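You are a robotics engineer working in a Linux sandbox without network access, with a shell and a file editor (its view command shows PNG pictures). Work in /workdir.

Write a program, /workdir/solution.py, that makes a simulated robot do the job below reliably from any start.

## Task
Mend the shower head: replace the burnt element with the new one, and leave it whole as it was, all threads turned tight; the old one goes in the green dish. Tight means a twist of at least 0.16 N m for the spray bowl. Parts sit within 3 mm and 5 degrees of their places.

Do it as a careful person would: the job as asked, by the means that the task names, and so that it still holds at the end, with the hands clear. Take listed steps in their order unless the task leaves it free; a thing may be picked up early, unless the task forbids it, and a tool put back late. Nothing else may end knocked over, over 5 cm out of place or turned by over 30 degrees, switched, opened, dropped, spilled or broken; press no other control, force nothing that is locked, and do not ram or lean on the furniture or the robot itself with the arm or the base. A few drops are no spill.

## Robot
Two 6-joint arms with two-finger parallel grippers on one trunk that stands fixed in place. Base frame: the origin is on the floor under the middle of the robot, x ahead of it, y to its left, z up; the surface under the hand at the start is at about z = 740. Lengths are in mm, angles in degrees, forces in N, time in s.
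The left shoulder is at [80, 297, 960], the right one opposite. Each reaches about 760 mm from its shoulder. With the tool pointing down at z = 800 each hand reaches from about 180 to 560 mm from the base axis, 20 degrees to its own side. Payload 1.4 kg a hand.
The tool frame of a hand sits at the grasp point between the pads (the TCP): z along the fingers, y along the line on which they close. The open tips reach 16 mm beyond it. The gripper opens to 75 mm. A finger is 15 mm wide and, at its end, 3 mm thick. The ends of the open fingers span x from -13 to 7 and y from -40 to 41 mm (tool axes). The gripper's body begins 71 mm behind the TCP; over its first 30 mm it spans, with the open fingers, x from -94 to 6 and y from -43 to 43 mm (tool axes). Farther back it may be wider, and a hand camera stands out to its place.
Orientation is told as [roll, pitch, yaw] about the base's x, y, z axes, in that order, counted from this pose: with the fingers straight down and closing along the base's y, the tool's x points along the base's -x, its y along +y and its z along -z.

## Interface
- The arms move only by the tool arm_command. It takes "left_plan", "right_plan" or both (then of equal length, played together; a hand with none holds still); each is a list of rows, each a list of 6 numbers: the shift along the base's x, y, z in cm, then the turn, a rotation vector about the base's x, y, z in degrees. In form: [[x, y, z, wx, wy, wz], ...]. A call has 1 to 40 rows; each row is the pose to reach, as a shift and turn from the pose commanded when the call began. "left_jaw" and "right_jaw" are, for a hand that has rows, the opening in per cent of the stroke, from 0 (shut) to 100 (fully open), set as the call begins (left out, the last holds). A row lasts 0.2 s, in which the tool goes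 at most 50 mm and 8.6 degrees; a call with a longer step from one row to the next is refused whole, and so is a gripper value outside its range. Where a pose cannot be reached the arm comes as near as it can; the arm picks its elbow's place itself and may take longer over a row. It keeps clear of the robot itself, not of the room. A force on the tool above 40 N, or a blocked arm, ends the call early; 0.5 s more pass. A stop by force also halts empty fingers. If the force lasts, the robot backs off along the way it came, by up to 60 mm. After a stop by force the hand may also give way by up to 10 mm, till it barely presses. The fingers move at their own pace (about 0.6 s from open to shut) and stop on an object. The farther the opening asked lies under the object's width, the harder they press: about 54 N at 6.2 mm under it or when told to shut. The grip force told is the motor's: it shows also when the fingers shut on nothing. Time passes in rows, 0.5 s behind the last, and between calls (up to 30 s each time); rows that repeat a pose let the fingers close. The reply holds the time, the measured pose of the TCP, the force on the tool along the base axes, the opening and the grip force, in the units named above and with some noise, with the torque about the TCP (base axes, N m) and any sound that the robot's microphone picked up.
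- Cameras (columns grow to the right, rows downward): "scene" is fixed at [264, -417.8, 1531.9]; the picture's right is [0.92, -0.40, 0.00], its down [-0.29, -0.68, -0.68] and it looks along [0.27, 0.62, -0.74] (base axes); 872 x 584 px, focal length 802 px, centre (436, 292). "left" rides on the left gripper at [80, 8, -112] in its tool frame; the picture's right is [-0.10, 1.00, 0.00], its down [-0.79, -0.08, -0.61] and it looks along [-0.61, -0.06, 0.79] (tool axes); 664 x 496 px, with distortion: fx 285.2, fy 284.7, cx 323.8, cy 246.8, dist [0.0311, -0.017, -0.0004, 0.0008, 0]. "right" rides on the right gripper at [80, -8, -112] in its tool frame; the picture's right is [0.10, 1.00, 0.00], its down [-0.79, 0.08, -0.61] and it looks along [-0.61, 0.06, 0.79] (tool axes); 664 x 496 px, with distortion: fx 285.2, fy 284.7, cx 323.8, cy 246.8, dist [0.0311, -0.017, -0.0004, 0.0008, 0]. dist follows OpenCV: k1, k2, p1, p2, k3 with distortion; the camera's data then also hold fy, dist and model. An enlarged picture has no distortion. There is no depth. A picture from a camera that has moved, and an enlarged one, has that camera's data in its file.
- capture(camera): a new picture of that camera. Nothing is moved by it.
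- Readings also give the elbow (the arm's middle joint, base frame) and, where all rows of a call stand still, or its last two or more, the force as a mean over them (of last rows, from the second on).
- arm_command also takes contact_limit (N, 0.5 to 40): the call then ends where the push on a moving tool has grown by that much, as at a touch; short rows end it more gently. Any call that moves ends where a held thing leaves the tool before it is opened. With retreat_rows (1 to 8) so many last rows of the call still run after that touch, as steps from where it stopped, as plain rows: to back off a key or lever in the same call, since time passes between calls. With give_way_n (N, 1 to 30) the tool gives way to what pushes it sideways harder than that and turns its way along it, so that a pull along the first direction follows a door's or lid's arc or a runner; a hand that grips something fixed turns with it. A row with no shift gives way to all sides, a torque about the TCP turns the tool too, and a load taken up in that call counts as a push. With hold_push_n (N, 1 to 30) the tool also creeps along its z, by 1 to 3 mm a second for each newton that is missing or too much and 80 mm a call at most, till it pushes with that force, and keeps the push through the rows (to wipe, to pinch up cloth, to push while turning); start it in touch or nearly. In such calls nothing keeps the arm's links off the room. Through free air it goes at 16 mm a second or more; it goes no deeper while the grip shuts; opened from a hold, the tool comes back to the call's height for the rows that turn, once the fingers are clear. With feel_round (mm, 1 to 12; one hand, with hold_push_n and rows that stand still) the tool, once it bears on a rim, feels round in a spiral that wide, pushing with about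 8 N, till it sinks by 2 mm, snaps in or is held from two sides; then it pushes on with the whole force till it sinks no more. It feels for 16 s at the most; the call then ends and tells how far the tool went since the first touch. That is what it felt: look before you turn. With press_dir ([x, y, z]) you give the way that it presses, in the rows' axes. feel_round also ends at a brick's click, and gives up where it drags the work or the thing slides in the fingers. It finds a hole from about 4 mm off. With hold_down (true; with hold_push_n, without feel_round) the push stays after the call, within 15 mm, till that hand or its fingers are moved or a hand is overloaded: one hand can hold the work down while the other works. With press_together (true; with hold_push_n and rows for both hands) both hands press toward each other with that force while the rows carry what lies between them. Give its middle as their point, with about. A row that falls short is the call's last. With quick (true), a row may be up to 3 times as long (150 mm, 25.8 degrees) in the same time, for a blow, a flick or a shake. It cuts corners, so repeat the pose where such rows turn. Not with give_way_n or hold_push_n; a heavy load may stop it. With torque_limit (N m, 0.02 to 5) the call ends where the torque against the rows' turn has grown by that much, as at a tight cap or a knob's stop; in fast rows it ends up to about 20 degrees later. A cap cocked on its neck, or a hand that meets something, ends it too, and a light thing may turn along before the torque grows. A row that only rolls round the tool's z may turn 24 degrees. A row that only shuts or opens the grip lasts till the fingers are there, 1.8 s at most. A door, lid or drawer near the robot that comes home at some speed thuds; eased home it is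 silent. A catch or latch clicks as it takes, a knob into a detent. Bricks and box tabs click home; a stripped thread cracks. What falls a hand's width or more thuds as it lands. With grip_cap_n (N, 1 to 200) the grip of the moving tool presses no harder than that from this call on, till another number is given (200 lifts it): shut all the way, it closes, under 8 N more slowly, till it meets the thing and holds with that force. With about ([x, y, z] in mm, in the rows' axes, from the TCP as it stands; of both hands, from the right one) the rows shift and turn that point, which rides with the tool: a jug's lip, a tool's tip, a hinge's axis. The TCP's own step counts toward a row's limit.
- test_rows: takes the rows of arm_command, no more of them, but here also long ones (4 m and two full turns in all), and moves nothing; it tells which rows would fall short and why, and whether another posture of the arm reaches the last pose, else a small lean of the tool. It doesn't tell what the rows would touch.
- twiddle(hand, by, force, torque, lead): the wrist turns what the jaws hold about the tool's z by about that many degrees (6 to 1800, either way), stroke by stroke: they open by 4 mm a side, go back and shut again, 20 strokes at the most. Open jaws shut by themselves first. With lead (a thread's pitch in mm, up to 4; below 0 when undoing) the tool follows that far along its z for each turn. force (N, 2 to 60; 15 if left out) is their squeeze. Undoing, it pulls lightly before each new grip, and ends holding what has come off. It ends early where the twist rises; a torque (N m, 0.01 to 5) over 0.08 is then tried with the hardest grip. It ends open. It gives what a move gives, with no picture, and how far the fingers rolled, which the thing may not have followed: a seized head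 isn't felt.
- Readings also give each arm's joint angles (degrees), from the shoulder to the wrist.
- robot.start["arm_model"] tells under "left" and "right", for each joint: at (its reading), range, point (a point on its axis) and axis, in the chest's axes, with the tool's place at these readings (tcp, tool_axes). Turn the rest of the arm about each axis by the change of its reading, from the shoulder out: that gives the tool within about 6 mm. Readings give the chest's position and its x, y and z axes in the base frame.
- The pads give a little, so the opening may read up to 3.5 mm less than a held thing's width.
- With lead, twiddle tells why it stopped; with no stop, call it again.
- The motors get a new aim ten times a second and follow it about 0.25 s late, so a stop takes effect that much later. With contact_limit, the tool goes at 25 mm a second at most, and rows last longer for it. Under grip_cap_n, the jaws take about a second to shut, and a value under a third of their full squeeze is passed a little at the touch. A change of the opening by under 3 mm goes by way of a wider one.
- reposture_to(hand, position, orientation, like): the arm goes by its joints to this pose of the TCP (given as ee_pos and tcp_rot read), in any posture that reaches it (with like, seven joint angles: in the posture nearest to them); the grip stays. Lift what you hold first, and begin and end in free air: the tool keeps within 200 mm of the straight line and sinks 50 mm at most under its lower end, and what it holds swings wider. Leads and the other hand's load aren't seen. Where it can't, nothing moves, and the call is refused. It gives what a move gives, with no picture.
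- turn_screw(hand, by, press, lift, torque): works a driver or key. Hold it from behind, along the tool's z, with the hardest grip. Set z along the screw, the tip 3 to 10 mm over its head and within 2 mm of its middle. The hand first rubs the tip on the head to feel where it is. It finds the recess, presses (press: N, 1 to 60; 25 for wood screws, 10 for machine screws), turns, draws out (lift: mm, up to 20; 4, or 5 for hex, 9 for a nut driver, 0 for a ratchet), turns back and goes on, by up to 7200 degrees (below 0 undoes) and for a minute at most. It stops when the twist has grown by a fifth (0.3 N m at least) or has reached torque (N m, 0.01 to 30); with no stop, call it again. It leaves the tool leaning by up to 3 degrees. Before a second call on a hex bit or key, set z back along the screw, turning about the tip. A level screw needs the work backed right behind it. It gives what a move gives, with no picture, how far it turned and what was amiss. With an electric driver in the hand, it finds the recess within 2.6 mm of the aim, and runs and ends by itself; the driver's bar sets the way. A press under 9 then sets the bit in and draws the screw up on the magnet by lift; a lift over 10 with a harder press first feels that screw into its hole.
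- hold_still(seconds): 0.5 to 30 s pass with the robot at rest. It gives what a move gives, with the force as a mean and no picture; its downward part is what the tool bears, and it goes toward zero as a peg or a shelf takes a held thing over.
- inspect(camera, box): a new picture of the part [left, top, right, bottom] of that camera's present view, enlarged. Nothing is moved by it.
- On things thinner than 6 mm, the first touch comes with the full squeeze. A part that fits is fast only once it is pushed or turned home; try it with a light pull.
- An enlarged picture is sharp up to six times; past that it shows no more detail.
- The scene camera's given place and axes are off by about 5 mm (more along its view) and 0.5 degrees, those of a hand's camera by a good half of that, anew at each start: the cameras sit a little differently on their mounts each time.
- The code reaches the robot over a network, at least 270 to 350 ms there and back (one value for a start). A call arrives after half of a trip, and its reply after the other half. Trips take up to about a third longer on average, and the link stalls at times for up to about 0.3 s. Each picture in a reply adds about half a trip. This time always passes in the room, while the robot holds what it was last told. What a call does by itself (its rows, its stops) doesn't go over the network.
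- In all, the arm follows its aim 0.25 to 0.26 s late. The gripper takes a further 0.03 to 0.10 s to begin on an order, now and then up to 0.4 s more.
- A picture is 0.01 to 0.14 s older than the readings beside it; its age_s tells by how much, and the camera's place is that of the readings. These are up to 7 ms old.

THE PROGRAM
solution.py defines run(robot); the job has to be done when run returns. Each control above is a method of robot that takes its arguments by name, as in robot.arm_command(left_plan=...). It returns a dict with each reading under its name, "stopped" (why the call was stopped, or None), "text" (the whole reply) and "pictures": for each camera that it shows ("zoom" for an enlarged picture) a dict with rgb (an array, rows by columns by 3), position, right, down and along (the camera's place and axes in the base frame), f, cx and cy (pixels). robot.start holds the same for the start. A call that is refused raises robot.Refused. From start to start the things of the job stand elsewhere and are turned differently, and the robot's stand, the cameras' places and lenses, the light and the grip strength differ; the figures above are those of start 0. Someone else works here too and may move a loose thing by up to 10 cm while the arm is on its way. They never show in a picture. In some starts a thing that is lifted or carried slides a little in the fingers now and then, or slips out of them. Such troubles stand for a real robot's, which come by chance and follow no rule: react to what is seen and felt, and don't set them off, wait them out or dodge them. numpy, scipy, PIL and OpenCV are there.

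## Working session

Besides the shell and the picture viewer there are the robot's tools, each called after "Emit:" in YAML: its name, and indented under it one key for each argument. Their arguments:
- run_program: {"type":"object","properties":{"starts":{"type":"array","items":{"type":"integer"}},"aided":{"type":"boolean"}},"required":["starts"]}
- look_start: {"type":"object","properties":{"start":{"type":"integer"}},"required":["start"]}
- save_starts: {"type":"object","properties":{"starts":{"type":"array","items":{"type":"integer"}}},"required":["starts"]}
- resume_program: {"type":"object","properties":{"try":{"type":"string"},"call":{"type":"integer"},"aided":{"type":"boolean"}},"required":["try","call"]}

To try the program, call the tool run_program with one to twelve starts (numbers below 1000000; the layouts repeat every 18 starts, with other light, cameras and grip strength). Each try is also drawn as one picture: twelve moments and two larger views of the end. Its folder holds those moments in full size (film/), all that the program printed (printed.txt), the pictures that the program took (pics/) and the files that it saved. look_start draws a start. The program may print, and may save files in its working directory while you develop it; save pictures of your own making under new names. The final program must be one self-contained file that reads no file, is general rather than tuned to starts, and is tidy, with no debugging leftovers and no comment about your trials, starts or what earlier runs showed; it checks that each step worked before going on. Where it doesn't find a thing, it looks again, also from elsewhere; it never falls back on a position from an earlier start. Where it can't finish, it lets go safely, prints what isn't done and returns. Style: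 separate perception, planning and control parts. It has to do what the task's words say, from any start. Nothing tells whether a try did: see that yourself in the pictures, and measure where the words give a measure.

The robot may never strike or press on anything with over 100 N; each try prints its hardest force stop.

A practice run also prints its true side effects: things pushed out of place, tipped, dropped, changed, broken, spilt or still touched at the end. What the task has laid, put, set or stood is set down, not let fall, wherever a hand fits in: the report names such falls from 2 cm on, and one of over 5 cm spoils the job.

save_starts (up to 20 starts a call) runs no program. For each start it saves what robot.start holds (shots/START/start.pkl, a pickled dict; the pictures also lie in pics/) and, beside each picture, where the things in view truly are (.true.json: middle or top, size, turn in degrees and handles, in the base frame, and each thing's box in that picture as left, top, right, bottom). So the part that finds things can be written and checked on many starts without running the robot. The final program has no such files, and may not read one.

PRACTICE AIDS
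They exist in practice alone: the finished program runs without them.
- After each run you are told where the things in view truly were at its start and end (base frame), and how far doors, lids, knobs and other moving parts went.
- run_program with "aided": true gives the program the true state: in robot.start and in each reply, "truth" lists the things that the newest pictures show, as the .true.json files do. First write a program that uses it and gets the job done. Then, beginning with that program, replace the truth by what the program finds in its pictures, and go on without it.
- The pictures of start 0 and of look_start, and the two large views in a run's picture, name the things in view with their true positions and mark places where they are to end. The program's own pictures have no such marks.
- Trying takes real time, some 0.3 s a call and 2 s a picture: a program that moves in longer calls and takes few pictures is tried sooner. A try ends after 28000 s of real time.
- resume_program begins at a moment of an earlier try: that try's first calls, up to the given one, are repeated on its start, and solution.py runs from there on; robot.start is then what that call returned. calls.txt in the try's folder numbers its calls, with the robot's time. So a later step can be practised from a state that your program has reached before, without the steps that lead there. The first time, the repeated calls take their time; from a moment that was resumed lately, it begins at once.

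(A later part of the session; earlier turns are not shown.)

View /workdir/runs/052_start313/film.png

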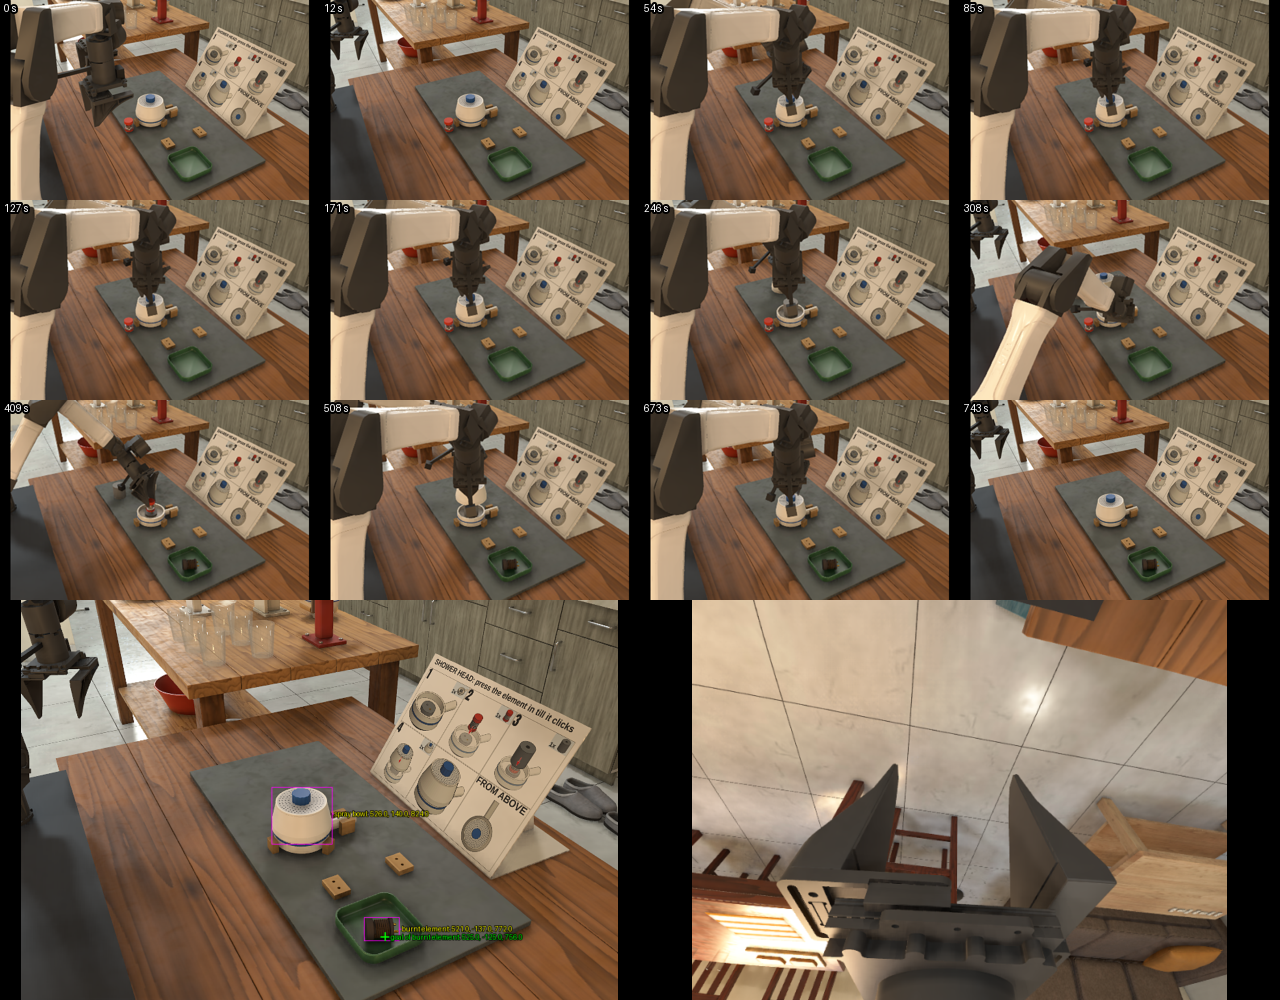

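```bash
cd /workdir; cat dev/seg.sh; dev/seg.sh 052_start212 184 300 210
```

```text
#!/bin/bash
# seg.sh run from to [width]
awk -v a=$2 -v b=$3 '/^\[[0-9]+\]/{n=substr($1,2)+0} n>=a&&n<=b' /workdir/runs/$1/log.txt | sed "s/np.float64//g; s/'camera': //; s/'box': //; s/array//g" | grep -v "^\[[0-9]*\] inspect.*NOTHING" | cut -c1-${4:-230}
[184] t=471.5 hold left   {'seconds': 0.5} -> p=[76.6, 523.7, 958.6] r=[-0.1, -4.5, 84.6] F=[0.5, 0.4, 0.1] Tz=0.05 w=74.9 g=0.0 
=== checkpoint discard_burnt at call 184
##### insert_new t=471.5 undone=900
    best_grasp ('left', 'new element', (Grasp(yaw=(-46.75416960000104), lean=(54.0), hold=None, aside=0.0), (11.32455532033676)))
[185] t=479.1 arm_ left 33 [ 350.2 -613.6 -118.9   20.   -58.1 -121.4] {'left_jaw': 100.0} -> p=[423.0, -88.6, 840.0] r=[-0.2, -53.3, -46.2] F=[-2.9, 3.3, 1.0] Tz=0.02 w=74.9 g=0.0 
[186] inspect {'left', [113, 0, 522, 305]}
      fit ELEMENT p=[474.1 -59.9 750.5] d=[43.3 34.4 -1.5] tilt=[-2.6 -4.1 57.1] yaw=-0.1 share=0.27 n=47
[187] inspect {'left', [62, 0, 573, 382]}
      fit ELEMENT p=[468.9 -56.8 752.3] d=[38.  37.5  0.3] tilt=[-2.6 -3.3 57.1] yaw=-0.1 share=0.32 n=45
Trouble: the new element isn't where it was
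[188] t=483.9 arm_ left 9 [-38.8  40.7  86.7   0.    0.    0. ]  -> p=[388.6, -50.9, 928.3] r=[-0.2, -54.4, -46.4] F=[2.9, -1.6, -1.3] Tz=-0.01 w=74.9 g=0.1 
[189] t=490.8 arm_ left 30 [-309.   575.    31.7  -20.1   58.   121.6] {'left_jaw': 100.0} -> p=[78.0, 527.7, 957.6] r=[0.6, -5.0, 84.5] F=[0.2, 1.2, 0.2] Tz=0.01 w=74.9 g=0.0 
[190] capture {'scene'}
[191] inspect {'scene', [385, 241, 531, 339]}
      resting ELEMENT at [470.8 -44.2 752. ] p=[491.  -23.7 766.9] tilt=[-28.2 -49.9   0.8] share=0.91 n=136
      TRUE [('new element', [480.0, -42.0, 768.0], 150.0, 90)]
    hunt ('new element', ([478.5, -44.2, 768.2]), ([-28.2, -49.9,   0.8]), None)
    best_grasp ('left', 'new element', (Grasp(yaw=20, lean=54.0, hold=None, aside=0.0), (-23.54762975330766)))
    best_grasp ('left', 'new element', (Grasp(yaw=180, lean=-105, hold=38, aside=0.0), (-10.971723567398499)))
    best_grasp ('right', 'new element', (Grasp(yaw=180, lean=-60, hold=(24.5), aside=0.0), (9.09381460005288)))
    best_grasp ('right', 'new element', (Grasp(yaw=180, lean=-60, hold=(24.5), aside=0.0), (9.09381460005288)))
[192] t=504.4 arm_ right 23 [ 305.   446.5 -137.3    0.5  -28.9  117.4] {'right_jaw': 100.0} -> p=[475.7, -50.8, 823.8] r=[1.0, -28.2, 58.9] F=[-2.5, -0.4, 0.1] Tz=-0.02 w=74.6 g=0.1 
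[193] inspect {'right', [135, 11, 514, 295]}
      fit ELEMENT p=[493.1 -28.4 759.8] d=[ 2.5 -5.6 -8.1] tilt=[-27.3 -50.2   3.7] yaw=-116.7 share=0.93 n=131
[194] t=508.7 arm_ right 10 [  4.   -2.6 -31.1  -2.1   0.    2. ] {'right_jaw': 62.666666666666664} -> p=[478.5, -50.4, 793.5] r=[0.7, -26.7, 61.2] F=[-2.3, -0.7, 0.7] Tz=-0.03 w=47.1 g=0.0 
[195] inspect {'right', [212, 102, 424, 260]}
      fit ELEMENT p=[494.2 -27.4 760.3] d=[1.1 1.  0.5] tilt=[-27.  -50.4   3.8] yaw=-116.7 share=0.98 n=258
[196] t=512.0 arm_ right 8 [ 2.5 -2.   0.  -0.8 -0.4  0.2] {'right_jaw': 62.666666666666664} -> p=[480.7, -52.1, 793.2] r=[-0.2, -26.3, 61.9] F=[-3.8, -1.3, 0.7] Tz=-0.02 w=47.1 g=0.0 
[197] inspect {'right', [218, 107, 427, 264]}
      fit ELEMENT p=[494.6 -27.4 760.4] d=[0.4 0.  0.1] tilt=[-27.1 -50.4   3.8] yaw=-116.7 share=0.97 n=257
[198] t=515.2 arm_ right 8 [  0.5  -0.3 -21.7  -0.    0.1  -0.1]  -> p=[481.3, -52.3, 771.9] r=[-0.3, -26.3, 62.0] F=[-3.0, -1.5, 0.7] Tz=0.0 w=47.1 g=0.0 
[199] inspect {'right', [209, 137, 432, 303]}
      fit ELEMENT p=[495.7 -27.3 760.4] d=[ 1.2  0.1 -0. ] tilt=[-27.1 -50.4   3.8] yaw=-116.7 share=0.96 n=238
[200] t=517.6 arm_ right 2 [0. 0. 0. 0. 0. 0.] {'grip_cap_n': 45.0, 'right_jaw': 0.0} -> p=[483.2, -50.6, 771.6] r=[-0.6, -26.4, 62.2] F=[-3.9, -2.1, 1.0] Tz=0.04 w=27.1 g=44.7 
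      TRUE [('new element', [482.0, -41.0, 768.0], 151.0, 90)]
    take ('new element', 900, None)
[201] t=522.4 arm_ right 17 [-31.7  -1.9  33.8   2.6  -2.9 -39.7]  -> p=[449.3, -55.7, 804.5] r=[-0.8, -29.6, 23.8] F=[1.7, 0.1, 1.5] Tz=0.06 w=27.1 g=44.4 
[202] inspect {'right', [208, 134, 434, 303]}
      fit ELEMENT p=[476.8 -44.3 794.9] d=[2.  0.7 0.2] tilt=[-52.5 -22.9   0.1] yaw=-98.7 share=0.94 n=131
[203] t=524.8 arm_ right 4 [ -0.5   2.7 -14.9   0.1  -0.1  -1.5]  -> p=[449.9, -52.8, 789.6] r=[-1.1, -29.8, 22.5] F=[-1.8, -1.6, 0.4] Tz=0.05 w=27.1 g=44.7 
[204] t=529.3 arm_ right 18 [0. 0. 0. 0. 0. 0.] {'hold_push_n': 2.0, 'press_dir': [0.0, 0.0, -1.0]} -> p=[450.2, -53.2, 770.5] r=[-1.0, -29.7, 22.2] F=[-2.2, 0.0, 5.6] Tz=0.01 w=27.1 g=44.7 
[205] t=530.8 arm_ right 2 [0. 0. 0. 0. 0. 0.] {'right_jaw': 62.666666666666664} -> p=[450.5, -52.4, 769.9] r=[-1.0, -29.8, 22.2] F=[0.1, -0.5, 1.8] Tz=0.04 w=46.5 g=0.1 
[206] t=532.3 arm_ right 3 [-14.   -5.1  26.    0.    0.    0. ]  -> p=[439.8, -56.0, 794.1] r=[-0.7, -30.6, 22.2] F=[2.4, 1.7, -1.9] Tz=0.05 w=46.5 g=0.1 
[207] inspect {'right', [211, 111, 427, 272]}
      fit ELEMENT p=[476.1 -42.2 757.8] d=[-1.3  0.4 -3.3] tilt=[-52.9 -21.6   4.6] yaw=-152.8 share=0.87 n=203
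      TRUE [('heating chamber', [641.0, 318.0, 780.0], -58.0, 0), ('new element', [452.0, -44.0, 768.0], 111.0, 90), ('spray bowl', [526.0, 298.0, 788.0], 123.0, 0), ('burnt element', [534.0, -233.0, 778.0], -1
    put_down (([476.7, -42.3, 768. ]), None)
[208] t=538.5 arm_ right 23 [-267.1 -438.9  166.1    9.6   26.   -80.6] {'right_jaw': 100.0} -> p=[171.2, -497.8, 959.8] r=[-1.0, -5.1, -61.3] F=[0.3, -0.8, -0.4] Tz=-0.08 w=74.4 g=0.0 
    best_grasp ('left', 'new element', (Grasp(yaw=0, lean=54.0, hold=None, aside=0.0), (8.074255679106926)))
[209] t=547.0 arm_ left 38 [ 359.7 -585.2 -142.4  -25.3  -35.   113.1] {'left_jaw': 100.0} -> p=[436.2, -58.9, 819.9] r=[-0.1, 31.1, -157.3] F=[-0.7, 1.0, 0.5] Tz=0.06 w=74.9 g=0.0 
[210] inspect {'left', [170, 90, 479, 322]}
      fit ELEMENT p=[469.6 -38.9 772.8] d=[-6.5  3.3 15. ] tilt=[-53.  -21.7   1. ] yaw=-134.9 share=0.73 n=121
[211] t=551.2 arm_ left 8 [ -4.8   3.4 -15.    1.6  -3.8  -0.4] {'left_jaw': 62.666666666666664} -> p=[431.3, -54.7, 802.0] r=[-0.1, 35.1, -158.1] F=[-2.4, 3.5, 1.5] Tz=0.02 w=47.4 g=0.0 
[212] inspect {'left', [230, 142, 415, 281]}
      fit ELEMENT p=[468.2 -40.  773.4] d=[-1.4 -1.1  0.6] tilt=[-53.1 -21.6   0.3] yaw=-99.8 share=0.88 n=256
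[213] t=554.7 arm_ left 9 [-1.3 -1.5  2.6  0.3 -0.8  0.2] {'left_jaw': 62.666666666666664} -> p=[430.3, -56.9, 804.9] r=[-0.8, 36.0, -158.8] F=[-2.8, 4.1, 1.4] Tz=-0.03 w=47.4 g=0.1 
[214] inspect {'left', [230, 145, 412, 281]}
      fit ELEMENT p=[468.2 -39.6 773.5] d=[-0.   0.4  0.1] tilt=[-53.1 -21.7   0.4] yaw=-110.0 share=0.87 n=251
[215] t=558.0 arm_ left 8 [ -0.4   0.7 -22.2  -0.5  -0.1   0.6]  -> p=[430.5, -56.5, 783.2] r=[-0.2, 36.0, -157.9] F=[-1.5, 3.8, 2.7] Tz=-0.02 w=47.4 g=0.0 
[216] inspect {'left', [214, 132, 422, 287]}
      fit ELEMENT p=[468.2 -38.5 773.7] d=[-0.1  1.1  0.2] tilt=[-52.9 -21.9   0.4] yaw=-113.7 share=0.89 n=258
[217] inspect {'left', [252, 124, 378, 218]}
      pins yaw=112.8 share=0.28 n=174
[218] t=561.1 arm_ left 2 [0. 0. 0. 0. 0. 0.] {'grip_cap_n': 45.0, 'left_jaw': 0.0} -> p=[430.7, -57.4, 783.5] r=[0.0, 36.1, -157.8] F=[-0.7, 1.2, 1.7] Tz=-0.04 w=30.8 g=41.0 
      TRUE [('new element', [453.0, -46.0, 768.0], 111.0, 90)]
    take ('new element', 900, None)
[219] t=569.4 arm_ left 37 [  32.1   27.4   83.4 -102.7   15.2   89.7]  -> p=[461.2, -26.4, 860.2] r=[0.2, -51.8, -40.1] F=[3.4, -1.3, -2.7] Tz=-0.06 w=30.8 g=40.4 
[220] t=572.4 arm_ left 10 [52.4 68.7 10.5 -0.4 -1.7 40. ]  -> p=[515.4, 37.7, 878.7] r=[-0.2, -54.8, 0.0] F=[-2.0, 1.5, 0.3] Tz=-0.06 w=30.8 g=41.4 
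[221] inspect {'left', [211, 131, 419, 287]}
      fit ELEMENT p=[526.9  37.9 836.5] d=[ 0.8  3.1 -1.3] tilt=[-0.9  0.3 57.3] yaw=0.5 share=0.81 n=176
[222] inspect {'left', [105, 0, 518, 308]}
      fit HOUSING p=[526.9  31.6 758.1] d=[ 3.7 -7.5  2.3] tilt=[-1.3  2.7 57.2] yaw=0.5 share=0.89 n=455
      TRUE [('new element', [526.0, 41.0, 856.0], -143.0, 2), ('shower housing', [557.0, 40.0, 774.0], -89.0, 0)]
    see_in_housing ('new element', ([ 1.7,  2.5, 78.6]), ([ 0.3, -2.4]), -0.1, None)
[223] t=576.5 arm_ left 8 [ -1.9  -0.8 -18.6  -2.4  -0.3  -0. ]  -> p=[512.2, 41.2, 858.7] r=[-2.5, -54.9, 3.0] F=[-0.1, 0.7, 1.7] Tz=0.01 w=30.8 g=40.8 
[224] inspect {'left', [217, 129, 424, 283]}
      fit ELEMENT p=[523.   42.5 816.2] d=[0.1 0.  0. ] tilt=[-0.  -1.  57.3] yaw=1.5 share=0.76 n=168
[225] inspect {'left', [168, 20, 439, 223]}
      fit HOUSING p=[524.2  37.  757.4] d=[-0.  -0.3 -0.3] tilt=[ 0.   0.1 57.3] yaw=0.5 share=0.93 n=801
      TRUE [('new element', [523.0, 44.0, 836.0], -142.0, 1), ('shower housing', [557.0, 40.0, 774.0], -89.0, 0)]
    see_in_housing ('new element', ([-1.2,  5.4, 58.8]), ([-0. , -1.1]), 1.0, None)
[226] t=580.7 arm_ left 9 [ 1.2 -5.5  1.3  0.   0.   0. ]  -> p=[513.3, 35.6, 858.4] r=[-2.5, -54.6, 2.8] F=[-2.8, 2.8, 1.0] Tz=0.05 w=30.8 g=40.9 
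[227] inspect {'left', [217, 129, 424, 284]}
      fit ELEMENT p=[524.1  37.  815.9] d=[0.1 0.  0. ] tilt=[ 0.2 -1.1 57.3] yaw=1.3 share=0.75 n=165
[228] inspect {'left', [176, 18, 450, 222]}
      fit HOUSING p=[523.   34.5 757.7] d=[-1.3 -2.7  0.3] tilt=[-0.  -0.  57.3] yaw=0.5 share=0.93 n=792
      TRUE [('new element', [525.0, 41.0, 835.0], -142.0, 1), ('shower housing', [557.0, 40.0, 774.0], -89.0, 0)]
    see_in_housing ('new element', ([ 1.1,  2.5, 58.1]), ([ 0.2, -1.1]), 0.8, None)
[229] inspect {'left', [256, 125, 380, 217]}
      pins yaw=-49.7 share=0.61 n=406
[230] inspect {'left', [238, 67, 378, 172]}
      holes yaw=3.5 from 0.5
[231] inspect {'left', [217, 129, 424, 284]}
      fit ELEMENT p=[524.2  36.8 816. ] d=[ 0.  0. -0.] tilt=[ 0.2 -1.1 57.3] yaw=-49.7 share=0.76 n=168
[232] inspect {'left', [170, 17, 446, 223]}
      fit HOUSING p=[523.   34.6 757.8] d=[0.1 0.1 0.1] tilt=[ 0.   0.  57.3] yaw=3.5 share=0.92 n=786
      TRUE [('new element', [526.0, 41.0, 835.0], -142.0, 1), ('shower housing', [557.0, 40.0, 774.0], -89.0, 0)]
    see_in_housing ('new element', ([ 1.3,  2.1, 58.2]), ([ 0.1, -1.1]), -53.2, None)
[233] t=590.3 arm_ left 24 [  2.8  -9.7 -16.2  -0.9  -0.7  52.7]  -> p=[517.5, 23.5, 852.7] r=[-7.5, -54.3, 58.0] F=[-1.7, 1.9, 0.2] Tz=-0.03 w=30.8 g=40.6 ['left hand out of reach, approached as far as the arm
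[234] inspect {'left', [217, 129, 424, 283]}
      fit ELEMENT p=[524.6  35.  808. ] d=[ 0.  -0.2  0. ] tilt=[-2.8 -0.9 57.2] yaw=1.4 share=0.89 n=197
[235] inspect {'left', [178, 30, 455, 238]}
      fit HOUSING p=[524.8  35.8 757.2] d=[ 1.8  1.1 -0.6] tilt=[-0.6 -1.2 57.3] yaw=3.5 share=0.92 n=723
      TRUE [('new element', [524.0, 39.0, 828.0], -90.0, 2), ('shower housing', [557.0, 40.0, 774.0], -89.0, 0)]
    see_in_housing ('new element', ([ 0.4,  0.3, 50.8]), ([-2.2,  0.4]), -2.0, None)
[236] t=593.5 arm_ left 7 [ 1.5 -0.6 -8.6  0.3  2.2  1.5]  -> p=[518.1, 25.9, 855.7] r=[-7.7, -54.3, 58.5] F=[-3.0, 2.6, -0.4] Tz=-0.01 w=30.8 g=41.4 ['left hand out of reach, approached as far as the arm can: 
[237] inspect {'left', [217, 129, 424, 284]}
      fit ELEMENT p=[526.3  34.8 813.3] d=[0. 0. 0.] tilt=[-2.7  0.5 57.2] yaw=1.7 share=0.91 n=201
[238] inspect {'left', [177, 17, 457, 226]}
      fit HOUSING p=[524.3  35.9 756.4] d=[ 0.6  2.1 -0.6] tilt=[ 0.1 -0.1 57.3] yaw=3.5 share=0.93 n=788
      TRUE [('new element', [525.0, 37.0, 834.0], -90.0, 3), ('shower housing', [557.0, 40.0, 774.0], -89.0, 0)]
    see_in_housing ('new element', ([ 1.8, -1.2, 56.9]), ([-2.8,  0.8]), -1.8, None)
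[239] t=596.7 arm_ left 8 [  0.5   0.5 -14.6   0.6   2.9   1.3]  -> p=[516.4, 28.4, 852.3] r=[-6.2, -53.9, 57.5] F=[1.0, -0.4, -0.3] Tz=-0.03 w=30.8 g=40.7 ['left hand out of reach, approached as far as the arm
[240] inspect {'left', [217, 129, 424, 284]}
      fit ELEMENT p=[523.9  38.  809.7] d=[ 0. -0.  0.] tilt=[-1.9  0.5 57.3] yaw=2.0 share=0.89 n=195
[241] inspect {'left', [173, 25, 449, 232]}
      fit HOUSING p=[524.8  36.8 756.5] d=[0.2 1.  0.2] tilt=[ 0.  -0.  57.3] yaw=3.5 share=0.93 n=745
      TRUE [('new element', [523.0, 40.0, 830.0], -90.0, 2), ('shower housing', [557.0, 40.0, 774.0], -89.0, 0)]
    see_in_housing ('new element', ([-0.8,  1.2, 53.2]), ([-1.9,  0.7]), -1.5, None)
[242] t=600.5 arm_ left 7 [  0.9  -1.2 -11.2   0.    0.    0. ]  -> p=[511.9, 32.4, 842.1] r=[-3.0, -54.0, 55.0] F=[0.5, 0.3, 1.2] Tz=-0.01 w=30.8 g=40.8 
[243] inspect {'left', [217, 129, 424, 284]}
      fit ELEMENT p=[518.4  42.4 799.8] d=[-0.  -0.1 -0.1] tilt=[-0.3 -0.2 57.3] yaw=2.0 share=0.85 n=186
[244] inspect {'left', [162, 47, 436, 252]}
      fit HOUSING p=[525.6  36.  755.9] d=[ 0.8 -0.8 -0.6] tilt=[-0.3  0.1 57.3] yaw=3.5 share=0.91 n=709
      TRUE [('new element', [518.0, 45.0, 821.0], -90.0, 1), ('shower housing', [557.0, 40.0, 774.0], -89.0, 0)]
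    see_in_housing ('new element', ([-6.7,  6.8, 43.9]), ([-0. , -0.3]), -1.5, None)
[245] t=603.9 arm_ left 9 [ 7.1 -6.4 -1.8  0.   0.   0. ]  -> p=[518.1, 26.5, 849.8] r=[-7.1, -53.6, 58.3] F=[-2.6, 2.6, 0.3] Tz=0.04 w=30.8 g=40.7 ['left hand out of reach, approached as far as the arm can: ro
[246] inspect {'left', [217, 129, 424, 283]}
      fit ELEMENT p=[525.9  35.3 807.4] d=[-0.   0.2  0.2] tilt=[-2.1  0.8 57.3] yaw=2.1 share=0.87 n=191
[247] inspect {'left', [180, 31, 454, 235]}
      fit HOUSING p=[524.2  36.3 756.4] d=[-1.   0.2  0.5] tilt=[ 0.3 -0.1 57.3] yaw=3.5 share=0.93 n=731
      TRUE [('new element', [525.0, 38.0, 828.0], -90.0, 2), ('shower housing', [557.0, 40.0, 774.0], -89.0, 0)]
    see_in_housing ('new element', ([ 1.3, -1. , 51.1]), ([-2.4,  1.1]), -1.4, None)
[248] t=608.0 arm_ left 7 [-1.4  0.9 -9.1  0.   0.   0. ]  -> p=[511.6, 32.5, 840.5] r=[-3.5, -53.9, 55.4] F=[1.1, -1.8, 0.2] Tz=-0.01 w=30.8 g=40.8 
[249] inspect {'left', [217, 129, 424, 284]}
      fit ELEMENT p=[518.1  42.5 796.6] d=[-0.1 -0.1 -0.2] tilt=[-0.4 -0.  57.3] yaw=2.0 share=0.87 n=189
[250] inspect {'left', [161, 52, 436, 258]}
      fit HOUSING p=[525.6  36.  756.8] d=[ 0.8 -0.2  0.4] tilt=[-0.4  0.1 57.3] yaw=3.5 share=0.87 n=646
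      TRUE [('new element', [518.0, 45.0, 817.0], -90.0, 1), ('shower housing', [557.0, 40.0, 774.0], -89.0, 0)]
    see_in_housing ('new element', ([-6.8,  6.9, 39.8]), ([-0. , -0.1]), -1.5, None)
[251] t=611.4 arm_ left 10 [ 7.1 -6.5  2.2  0.   0.   0. ]  -> p=[520.7, 24.5, 854.6] r=[-8.9, -53.3, 59.7] F=[-2.0, 3.2, -0.5] Tz=-0.01 w=30.8 g=40.7 ['left hand out of reach, approached as far as the arm can:
[252] inspect {'left', [217, 129, 424, 284]}
      fit ELEMENT p=[529.2  32.5 812.3] d=[0.1 0.  0.1] tilt=[-2.8  1.9 57.2] yaw=2.2 share=0.88 n=194
[253] inspect {'left', [188, 22, 462, 227]}
      fit HOUSING p=[524.1  36.2 756.5] d=[-0.9  0.  -0.2] tilt=[ 0.5 -0.1 57.3] yaw=3.5 share=0.92 n=776
      TRUE [('new element', [528.0, 36.0, 833.0], -90.0, 4), ('shower housing', [557.0, 40.0, 774.0], -89.0, 0)]
    see_in_housing ('new element', ([ 4.4, -3.9, 55.8]), ([-3.1,  2.2]), -1.3, None)
[254] t=615.6 arm_ left 8 [ -4.7   3.6 -13.8   0.    0.    0. ]  -> p=[508.4, 34.8, 841.7] r=[-4.4, -53.8, 56.0] F=[-0.2, -0.3, 0.4] Tz=0.01 w=30.8 g=41.1 
[255] t=617.2 arm_ left 3 [-0.4 -0.5 -6.6  0.   0.   0. ]  -> p=[508.8, 35.4, 836.5] r=[-4.3, -54.4, 55.9] F=[-0.7, -1.6, 3.5] Tz=0.01 w=30.8 g=41.2 
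[256] t=619.9 arm_ left 9 [0. 0. 0. 0. 0. 0.] {'hold_push_n': 4.0, 'press_dir': [-0.11973653088690439, -0.15532128518882352, -0.9805806756909201]} -> p=[508.8, 35.4, 836.4] r=[-4.3, -54.9, 55.7] F=[0.6, -1.0, 3
[257] inspect {'left', [217, 129, 424, 284]}
      fit ELEMENT p=[516.2  45.2 794.3] d=[-0.1 -0.2 -0. ] tilt=[-1.6 -0.5 57.3] yaw=1.7 share=0.85 n=187
[258] inspect {'left', [154, 56, 430, 263]}
      fit HOUSING p=[525.4  36.2 755.7] d=[ 0.6  0.3 -0.9] tilt=[-0.4  0.3 57.3] yaw=3.5 share=0.92 n=684
      TRUE [('new element', [515.0, 47.0, 816.0], -90.0, 2), ('shower housing', [557.0, 40.0, 774.0], -89.0, 0)]
    see_in_housing ('new element', ([-8.5,  9.3, 38.7]), ([-1.3, -0.7]), -1.8, None)
[259] t=623.2 arm_ left 3 [ 0.  0. 10.  0.  0.  0.]  -> p=[509.4, 33.4, 842.9] r=[-5.1, -54.0, 56.5] F=[-4.0, 4.3, -0.1] Tz=-0.01 w=30.8 g=41.1 
[260] inspect {'left', [217, 129, 424, 284]}
      fit ELEMENT p=[516.2  43.2 800.6] d=[-0.   0.1 -0.1] tilt=[-0.8  0.3 57.3] yaw=1.9 share=0.88 n=193
[261] inspect {'left', [159, 45, 432, 249]}
      fit HOUSING p=[524.2  37.6 756. ] d=[-0.7  0.9  0.5] tilt=[ 0.1 -0.2 57.3] yaw=3.5 share=0.92 n=706
      TRUE [('new element', [516.0, 45.0, 821.0], -90.0, 1), ('shower housing', [557.0, 40.0, 774.0], -89.0, 0)]
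    see_in_housing ('new element', ([-7.7,  6.3, 44.5]), ([-0.9,  0.6]), -1.6, None)
[262] t=627.4 arm_ left 9 [ 8.5 -6.  -2.5  0.5  0.9 -1.9]  -> p=[518.2, 26.9, 841.5] r=[-4.0, -53.9, 54.0] F=[-2.1, 3.9, 0.3] Tz=0.02 w=30.8 g=41.2 
[263] inspect {'left', [217, 129, 424, 283]}
      fit ELEMENT p=[525.   36.2 799.1] d=[ 0.  -0.1  0.1] tilt=[-0.4  0.2 57.3] yaw=0.2 share=0.87 n=191
[264] inspect {'left', [181, 46, 454, 251]}
      fit HOUSING p=[524.8  36.2 756.1] d=[ 0.5 -1.1  0. ] tilt=[-0.   0.  57.3] yaw=3.5 share=0.92 n=712
      TRUE [('new element', [525.0, 38.0, 820.0], -91.0, 1), ('shower housing', [557.0, 40.0, 774.0], -89.0, 0)]
    see_in_housing ('new element', ([ 0.2,  0. , 43.1]), ([-0.4,  0.2]), -3.3, None)
[265] t=630.5 arm_ left 3 [-0.5 -0.6 -7.6  0.   0.   0. ]  -> p=[516.6, 28.7, 836.0] r=[-2.5, -54.4, 52.5] F=[-4.5, 2.9, 3.6] Tz=0.04 w=30.8 g=40.8 
[266] t=633.2 arm_ left 9 [0. 0. 0. 0. 0. 0.] {'hold_push_n': 4.0, 'press_dir': [-0.12490578881067815, -0.15119551045953952, -0.9805806756909201]} -> p=[516.9, 28.8, 835.6] r=[-2.4, -54.5, 52.4] F=[-4.1, 2.9, 5
[267] inspect {'left', [217, 129, 424, 284]}
      fit ELEMENT p=[523.3  38.6 793.4] d=[-0.1  0.1 -0. ] tilt=[ 0.1 -1.  57.3] yaw=-0.0 share=0.87 n=191
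[268] inspect {'left', [174, 56, 449, 262]}
      fit HOUSING p=[525.3  35.8 754.7] d=[ 0.5 -0.4 -1.4] tilt=[-0.1  0.2 57.3] yaw=3.5 share=0.92 n=683
      TRUE [('new element', [523.0, 41.0, 816.0], -92.0, 2), ('shower housing', [557.0, 40.0, 774.0], -89.0, 0)]
    see_in_housing ('new element', ([-1.8,  2.8, 38.8]), ([ 0.1, -1.1]), -3.5, None)
[269] t=636.3 arm_ left 3 [ 0.  0. 10.  0.  0.  0.]  -> p=[518.4, 26.1, 841.5] r=[-3.7, -54.0, 53.5] F=[-2.8, 2.9, -0.2] Tz=0.0 w=30.8 g=40.1 
[270] inspect {'left', [217, 129, 424, 284]}
      fit ELEMENT p=[524.1  35.  799.1] d=[-0.4 -0.5  0. ] tilt=[ 0.5  0.5 57.3] yaw=-0.0 share=0.83 n=187
[271] inspect {'left', [179, 45, 451, 248]}
      fit HOUSING p=[524.9  36.3 756. ] d=[-0.3  0.3  1.3] tilt=[ 0.  -0.1 57.3] yaw=3.5 share=0.91 n=703
      TRUE [('new element', [524.0, 37.0, 820.0], -92.0, 0), ('shower housing', [557.0, 40.0, 774.0], -89.0, 0)]
    see_in_housing ('new element', ([-0.9, -1.2, 43.1]), ([0.5, 0.6]), -3.5, None)
[272] t=639.6 arm_ left 10 [ 1.4  0.1 -1.2  0.7 -0.4  6. ]  -> p=[513.7, 30.5, 845.5] r=[-0.8, -54.0, 51.3] F=[3.1, -3.3, -1.3] Tz=-0.04 w=30.8 g=40.3 ['left hand out of reach, approached as far as the arm can:
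[273] inspect {'left', [217, 129, 424, 284]}
      fit ELEMENT p=[518.9  40.1 803.7] d=[-0.   0.1  0. ] tilt=[ 1.5 -0.6 57.3] yaw=0.1 share=0.90 n=202
[274] inspect {'left', [164, 40, 438, 244]}
      fit HOUSING p=[526.2  35.4 757.7] d=[ 1.2 -0.7  1.7] tilt=[-0.2  0.2 57.3] yaw=3.5 share=0.92 n=708
      TRUE [('new element', [519.0, 43.0, 823.0], -92.0, 2), ('shower housing', [557.0, 40.0, 774.0], -89.0, 0)]
    see_in_housing ('new element', ([-6.8,  5. , 46. ]), ([ 1.7, -0.9]), -3.4, None)
[275] t=643.0 arm_ left 10 [ 6.5 -4.5 -4.2 -0.7 -1.8  5.9]  -> p=[520.3, 24.8, 857.5] r=[-6.8, -53.6, 56.9] F=[-2.5, 2.1, 0.0] Tz=-0.04 w=30.8 g=41.1 ['left hand out of reach, approached as far as the arm can: 
[276] inspect {'left', [217, 129, 424, 284]}
      fit ELEMENT p=[527.4  33.  815.6] d=[ 0.1 -0.1  0. ] tilt=[-1.1  1.6 57.3] yaw=1.0 share=0.87 n=194
[277] inspect {'left', [182, 18, 457, 223]}
      fit HOUSING p=[524.4  37.  756.7] d=[-1.4  1.3 -1. ] tilt=[ 0.5 -0.3 57.3] yaw=3.5 share=0.92 n=789
      TRUE [('new element', [527.0, 36.0, 836.0], -91.0, 2), ('shower housing', [557.0, 40.0, 774.0], -89.0, 0)]
    see_in_housing ('new element', ([ 2.3, -3.9, 59. ]), ([-1.4,  2. ]), -2.5, None)
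[278] t=646.0 arm_ left 8 [ -0.7   1.8 -17.    1.8   1.6   5. ]  -> p=[514.6, 31.0, 850.5] r=[-3.8, -53.9, 55.2] F=[2.9, -2.3, -1.7] Tz=-0.02 w=30.8 g=40.8 ['left hand out of reach, approached as far as the arm
[279] inspect {'left', [216, 129, 424, 284]}
      fit ELEMENT p=[518.8  41.5 808.1] d=[-0.1  0.1  0.1] tilt=[ 0.1 -0.2 57.3] yaw=1.6 share=0.88 n=192
[280] inspect {'left', [162, 32, 437, 237]}
      fit HOUSING p=[525.7  36.  757.9] d=[ 0.5 -0.5  1.2] tilt=[-0.3  0.1 57.3] yaw=3.5 share=0.93 n=724
      TRUE [('new element', [519.0, 44.0, 827.0], -90.0, 1), ('shower housing', [557.0, 40.0, 774.0], -89.0, 0)]
    see_in_housing ('new element', ([-6.3,  5.8, 50.3]), ([ 0.3, -0.3]), -1.9, None)
[281] t=648.9 arm_ left 8 [ 7.  -5.6 -8.4 -0.3 -0.4  4.4]  -> p=[515.1, 30.4, 854.3] r=[-4.9, -53.8, 56.2] F=[2.3, -2.7, -1.1] Tz=-0.03 w=30.8 g=40.8 ['left hand out of reach, approached as far as the arm can: 
[282] inspect {'left', [217, 129, 425, 284]}
      fit ELEMENT p=[521.4  39.2 812.2] d=[ 0.1  0.  -0. ] tilt=[-0.4  0.6 57.3] yaw=1.8 share=0.88 n=193
[283] inspect {'left', [167, 25, 443, 231]}
      fit HOUSING p=[524.9  36.3 757.7] d=[-0.3  0.1 -0.1] tilt=[ 0.1 -0.  57.3] yaw=3.5 share=0.93 n=760
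      TRUE [('new element', [521.0, 42.0, 831.0], -90.0, 1), ('shower housing', [557.0, 40.0, 774.0], -89.0, 0)]
    see_in_housing ('new element', ([-3.4,  3.2, 54.5]), ([-0.5,  0.7]), -1.7, None)
[284] t=652.4 arm_ left 8 [  4.6  -3.9 -12.6   0.6   0.6   4.2]  -> p=[513.8, 32.8, 854.9] r=[-5.1, -53.8, 57.0] F=[1.7, -1.9, -0.8] Tz=-0.06 w=30.8 g=41.0 ['left hand out of reach, approached as far as the arm
[285] inspect {'left', [217, 129, 425, 284]}
      fit ELEMENT p=[519.4  42.4 811.5] d=[ 0.  0. -0.] tilt=[-0.4  0.6 57.3] yaw=2.4 share=0.89 n=194
[286] inspect {'left', [160, 25, 437, 232]}
      fit HOUSING p=[525.2  36.7 757.1] d=[ 0.1  0.5 -0.6] tilt=[ 0.  -0.  57.3] yaw=3.5 share=0.93 n=764
      TRUE [('new element', [519.0, 45.0, 831.0], -89.0, 1), ('shower housing', [557.0, 40.0, 774.0], -89.0, 0)]
    see_in_housing ('new element', ([-5.4,  6.1, 54.4]), ([-0.3,  0.7]), -1.1, None)
[287] t=655.3 arm_ left 8 [  6.5  -6.6 -12.5   0.6   0.4   3.6]  -> p=[510.8, 35.7, 852.0] r=[-3.2, -54.0, 55.6] F=[3.5, -3.3, -1.6] Tz=-0.01 w=30.8 g=40.9 ['left hand out of reach, approached as far as the arm
[288] inspect {'left', [217, 129, 425, 284]}
      fit ELEMENT p=[517.   45.  810.2] d=[ 0. -0. -0.] tilt=[ 0.2  0.2 57.3] yaw=2.5 share=0.89 n=194
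[289] inspect {'left', [153, 27, 431, 234]}
      fit HOUSING p=[525.8  36.5 757.4] d=[ 0.5 -0.1  0.3] tilt=[-0.1  0.1 57.3] yaw=3.5 share=0.93 n=748
      TRUE [('new element', [517.0, 47.0, 830.0], -89.0, 0), ('shower housing', [557.0, 40.0, 774.0], -89.0, 0)]
    see_in_housing ('new element', ([-8.1,  8.9, 52.9]), ([0.4, 0.1]), -1.0, None)
[290] t=658.3 arm_ left 8 [  8.9  -8.9 -10.9   0.2  -0.3   3.5]  -> p=[516.4, 31.2, 857.8] r=[-7.5, -53.5, 59.6] F=[-2.5, 3.1, 0.8] Tz=-0.01 w=30.8 g=41.5 ['left hand out of reach, approached as far as the arm 
[291] inspect {'left', [217, 129, 424, 284]}
      fit ELEMENT p=[522.8  40.  813.1] d=[-0.1  0.3 -2. ] tilt=[-1.2  1.1 57.3] yaw=3.0 share=0.88 n=199
[292] inspect {'left', [168, 17, 446, 224]}
      fit HOUSING p=[524.4  37.1 756.4] d=[-1.1  0.4 -1. ] tilt=[ 0.3 -0.2 57.3] yaw=3.5 share=0.92 n=770
      TRUE [('new element', [523.0, 42.0, 833.0], -90.0, 2), ('shower housing', [557.0, 40.0, 774.0], -89.0, 0)]
    see_in_housing ('new element', ([-1.7,  3.1, 56.7]), ([-1.4,  1.4]), -0.5, None)
[293] t=661.4 arm_ left 8 [  3.5  -4.4 -14.6   1.3   1.5   3. ]  -> p=[512.2, 35.5, 852.9] r=[-4.7, -53.8, 57.4] F=[-0.1, -0.1, -1.6] Tz=-0.01 w=30.8 g=40.9 ['left hand out of reach, approached as far as the ar
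[294] t=663.1 arm_ left 4 [ -1.   -1.3 -16.    0.    0.    0. ]  -> p=[507.1, 39.2, 839.3] r=[-2.3, -54.2, 55.5] F=[3.5, -4.6, 3.3] Tz=-0.01 w=30.8 g=40.8 
[295] t=665.9 arm_ left 9 [0. 0. 0. 0. 0. 0.] {'hold_push_n': 4.0, 'press_dir': [-0.11636032847988603, -0.15786643854091176, -0.9805806756909201]} -> p=[507.0, 39.6, 838.5] r=[-2.5, -55.0, 55.4] F=[2.0, -3.9, 5
[296] inspect {'left', [217, 125, 424, 280]}
      fit ELEMENT p=[512.9  49.8 794.2] d=[-0.  -0.3 -0.2] tilt=[ 0.5 -0.4 57.3] yaw=2.8 share=0.85 n=195
[297] inspect {'left', [144, 52, 423, 260]}
      fit HOUSING p=[526.1  36.2 755.8] d=[ 1.2 -0.5 -0.6] tilt=[-0.4  0.2 57.3] yaw=3.5 share=0.92 n=694
      TRUE [('new element', [513.0, 52.0, 816.0], -90.0, 2), ('shower housing', [557.0, 40.0, 774.0], -89.0, 0)]
    see_in_housing ('new element', ([-12.1,  14.1,  38.6]), ([ 0.9, -0.7]), -0.7, None)
[298] t=668.9 arm_ left 3 [ 0.  0. 10.  0.  0.  0.]  -> p=[509.2, 35.3, 845.8] r=[-4.5, -54.0, 57.2] F=[-1.9, 3.3, -1.5] Tz=0.03 w=30.8 g=40.7 
[299] inspect {'left', [217, 125, 424, 280]}
      fit ELEMENT p=[515.1  44.4 801.3] d=[-0.2 -0.   0.3] tilt=[ 0.  -0.1 57.3] yaw=3.0 share=0.89 n=202
[300] inspect {'left', [154, 39, 429, 244]}
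      fit HOUSING p=[524.8  37.2 756.1] d=[-0.8  0.6  0.5] tilt=[ 0.2 -0.2 57.3] yaw=3.5 share=0.91 n=707
      TRUE [('new element', [516.0, 46.0, 822.0], -90.0, 0), ('shower housing', [557.0, 40.0, 774.0], -89.0, 0)]
    see_in_housing ('new element', ([-9.4,  8. , 45.2]), ([-0.2,  0.1]), -0.5, None)
```

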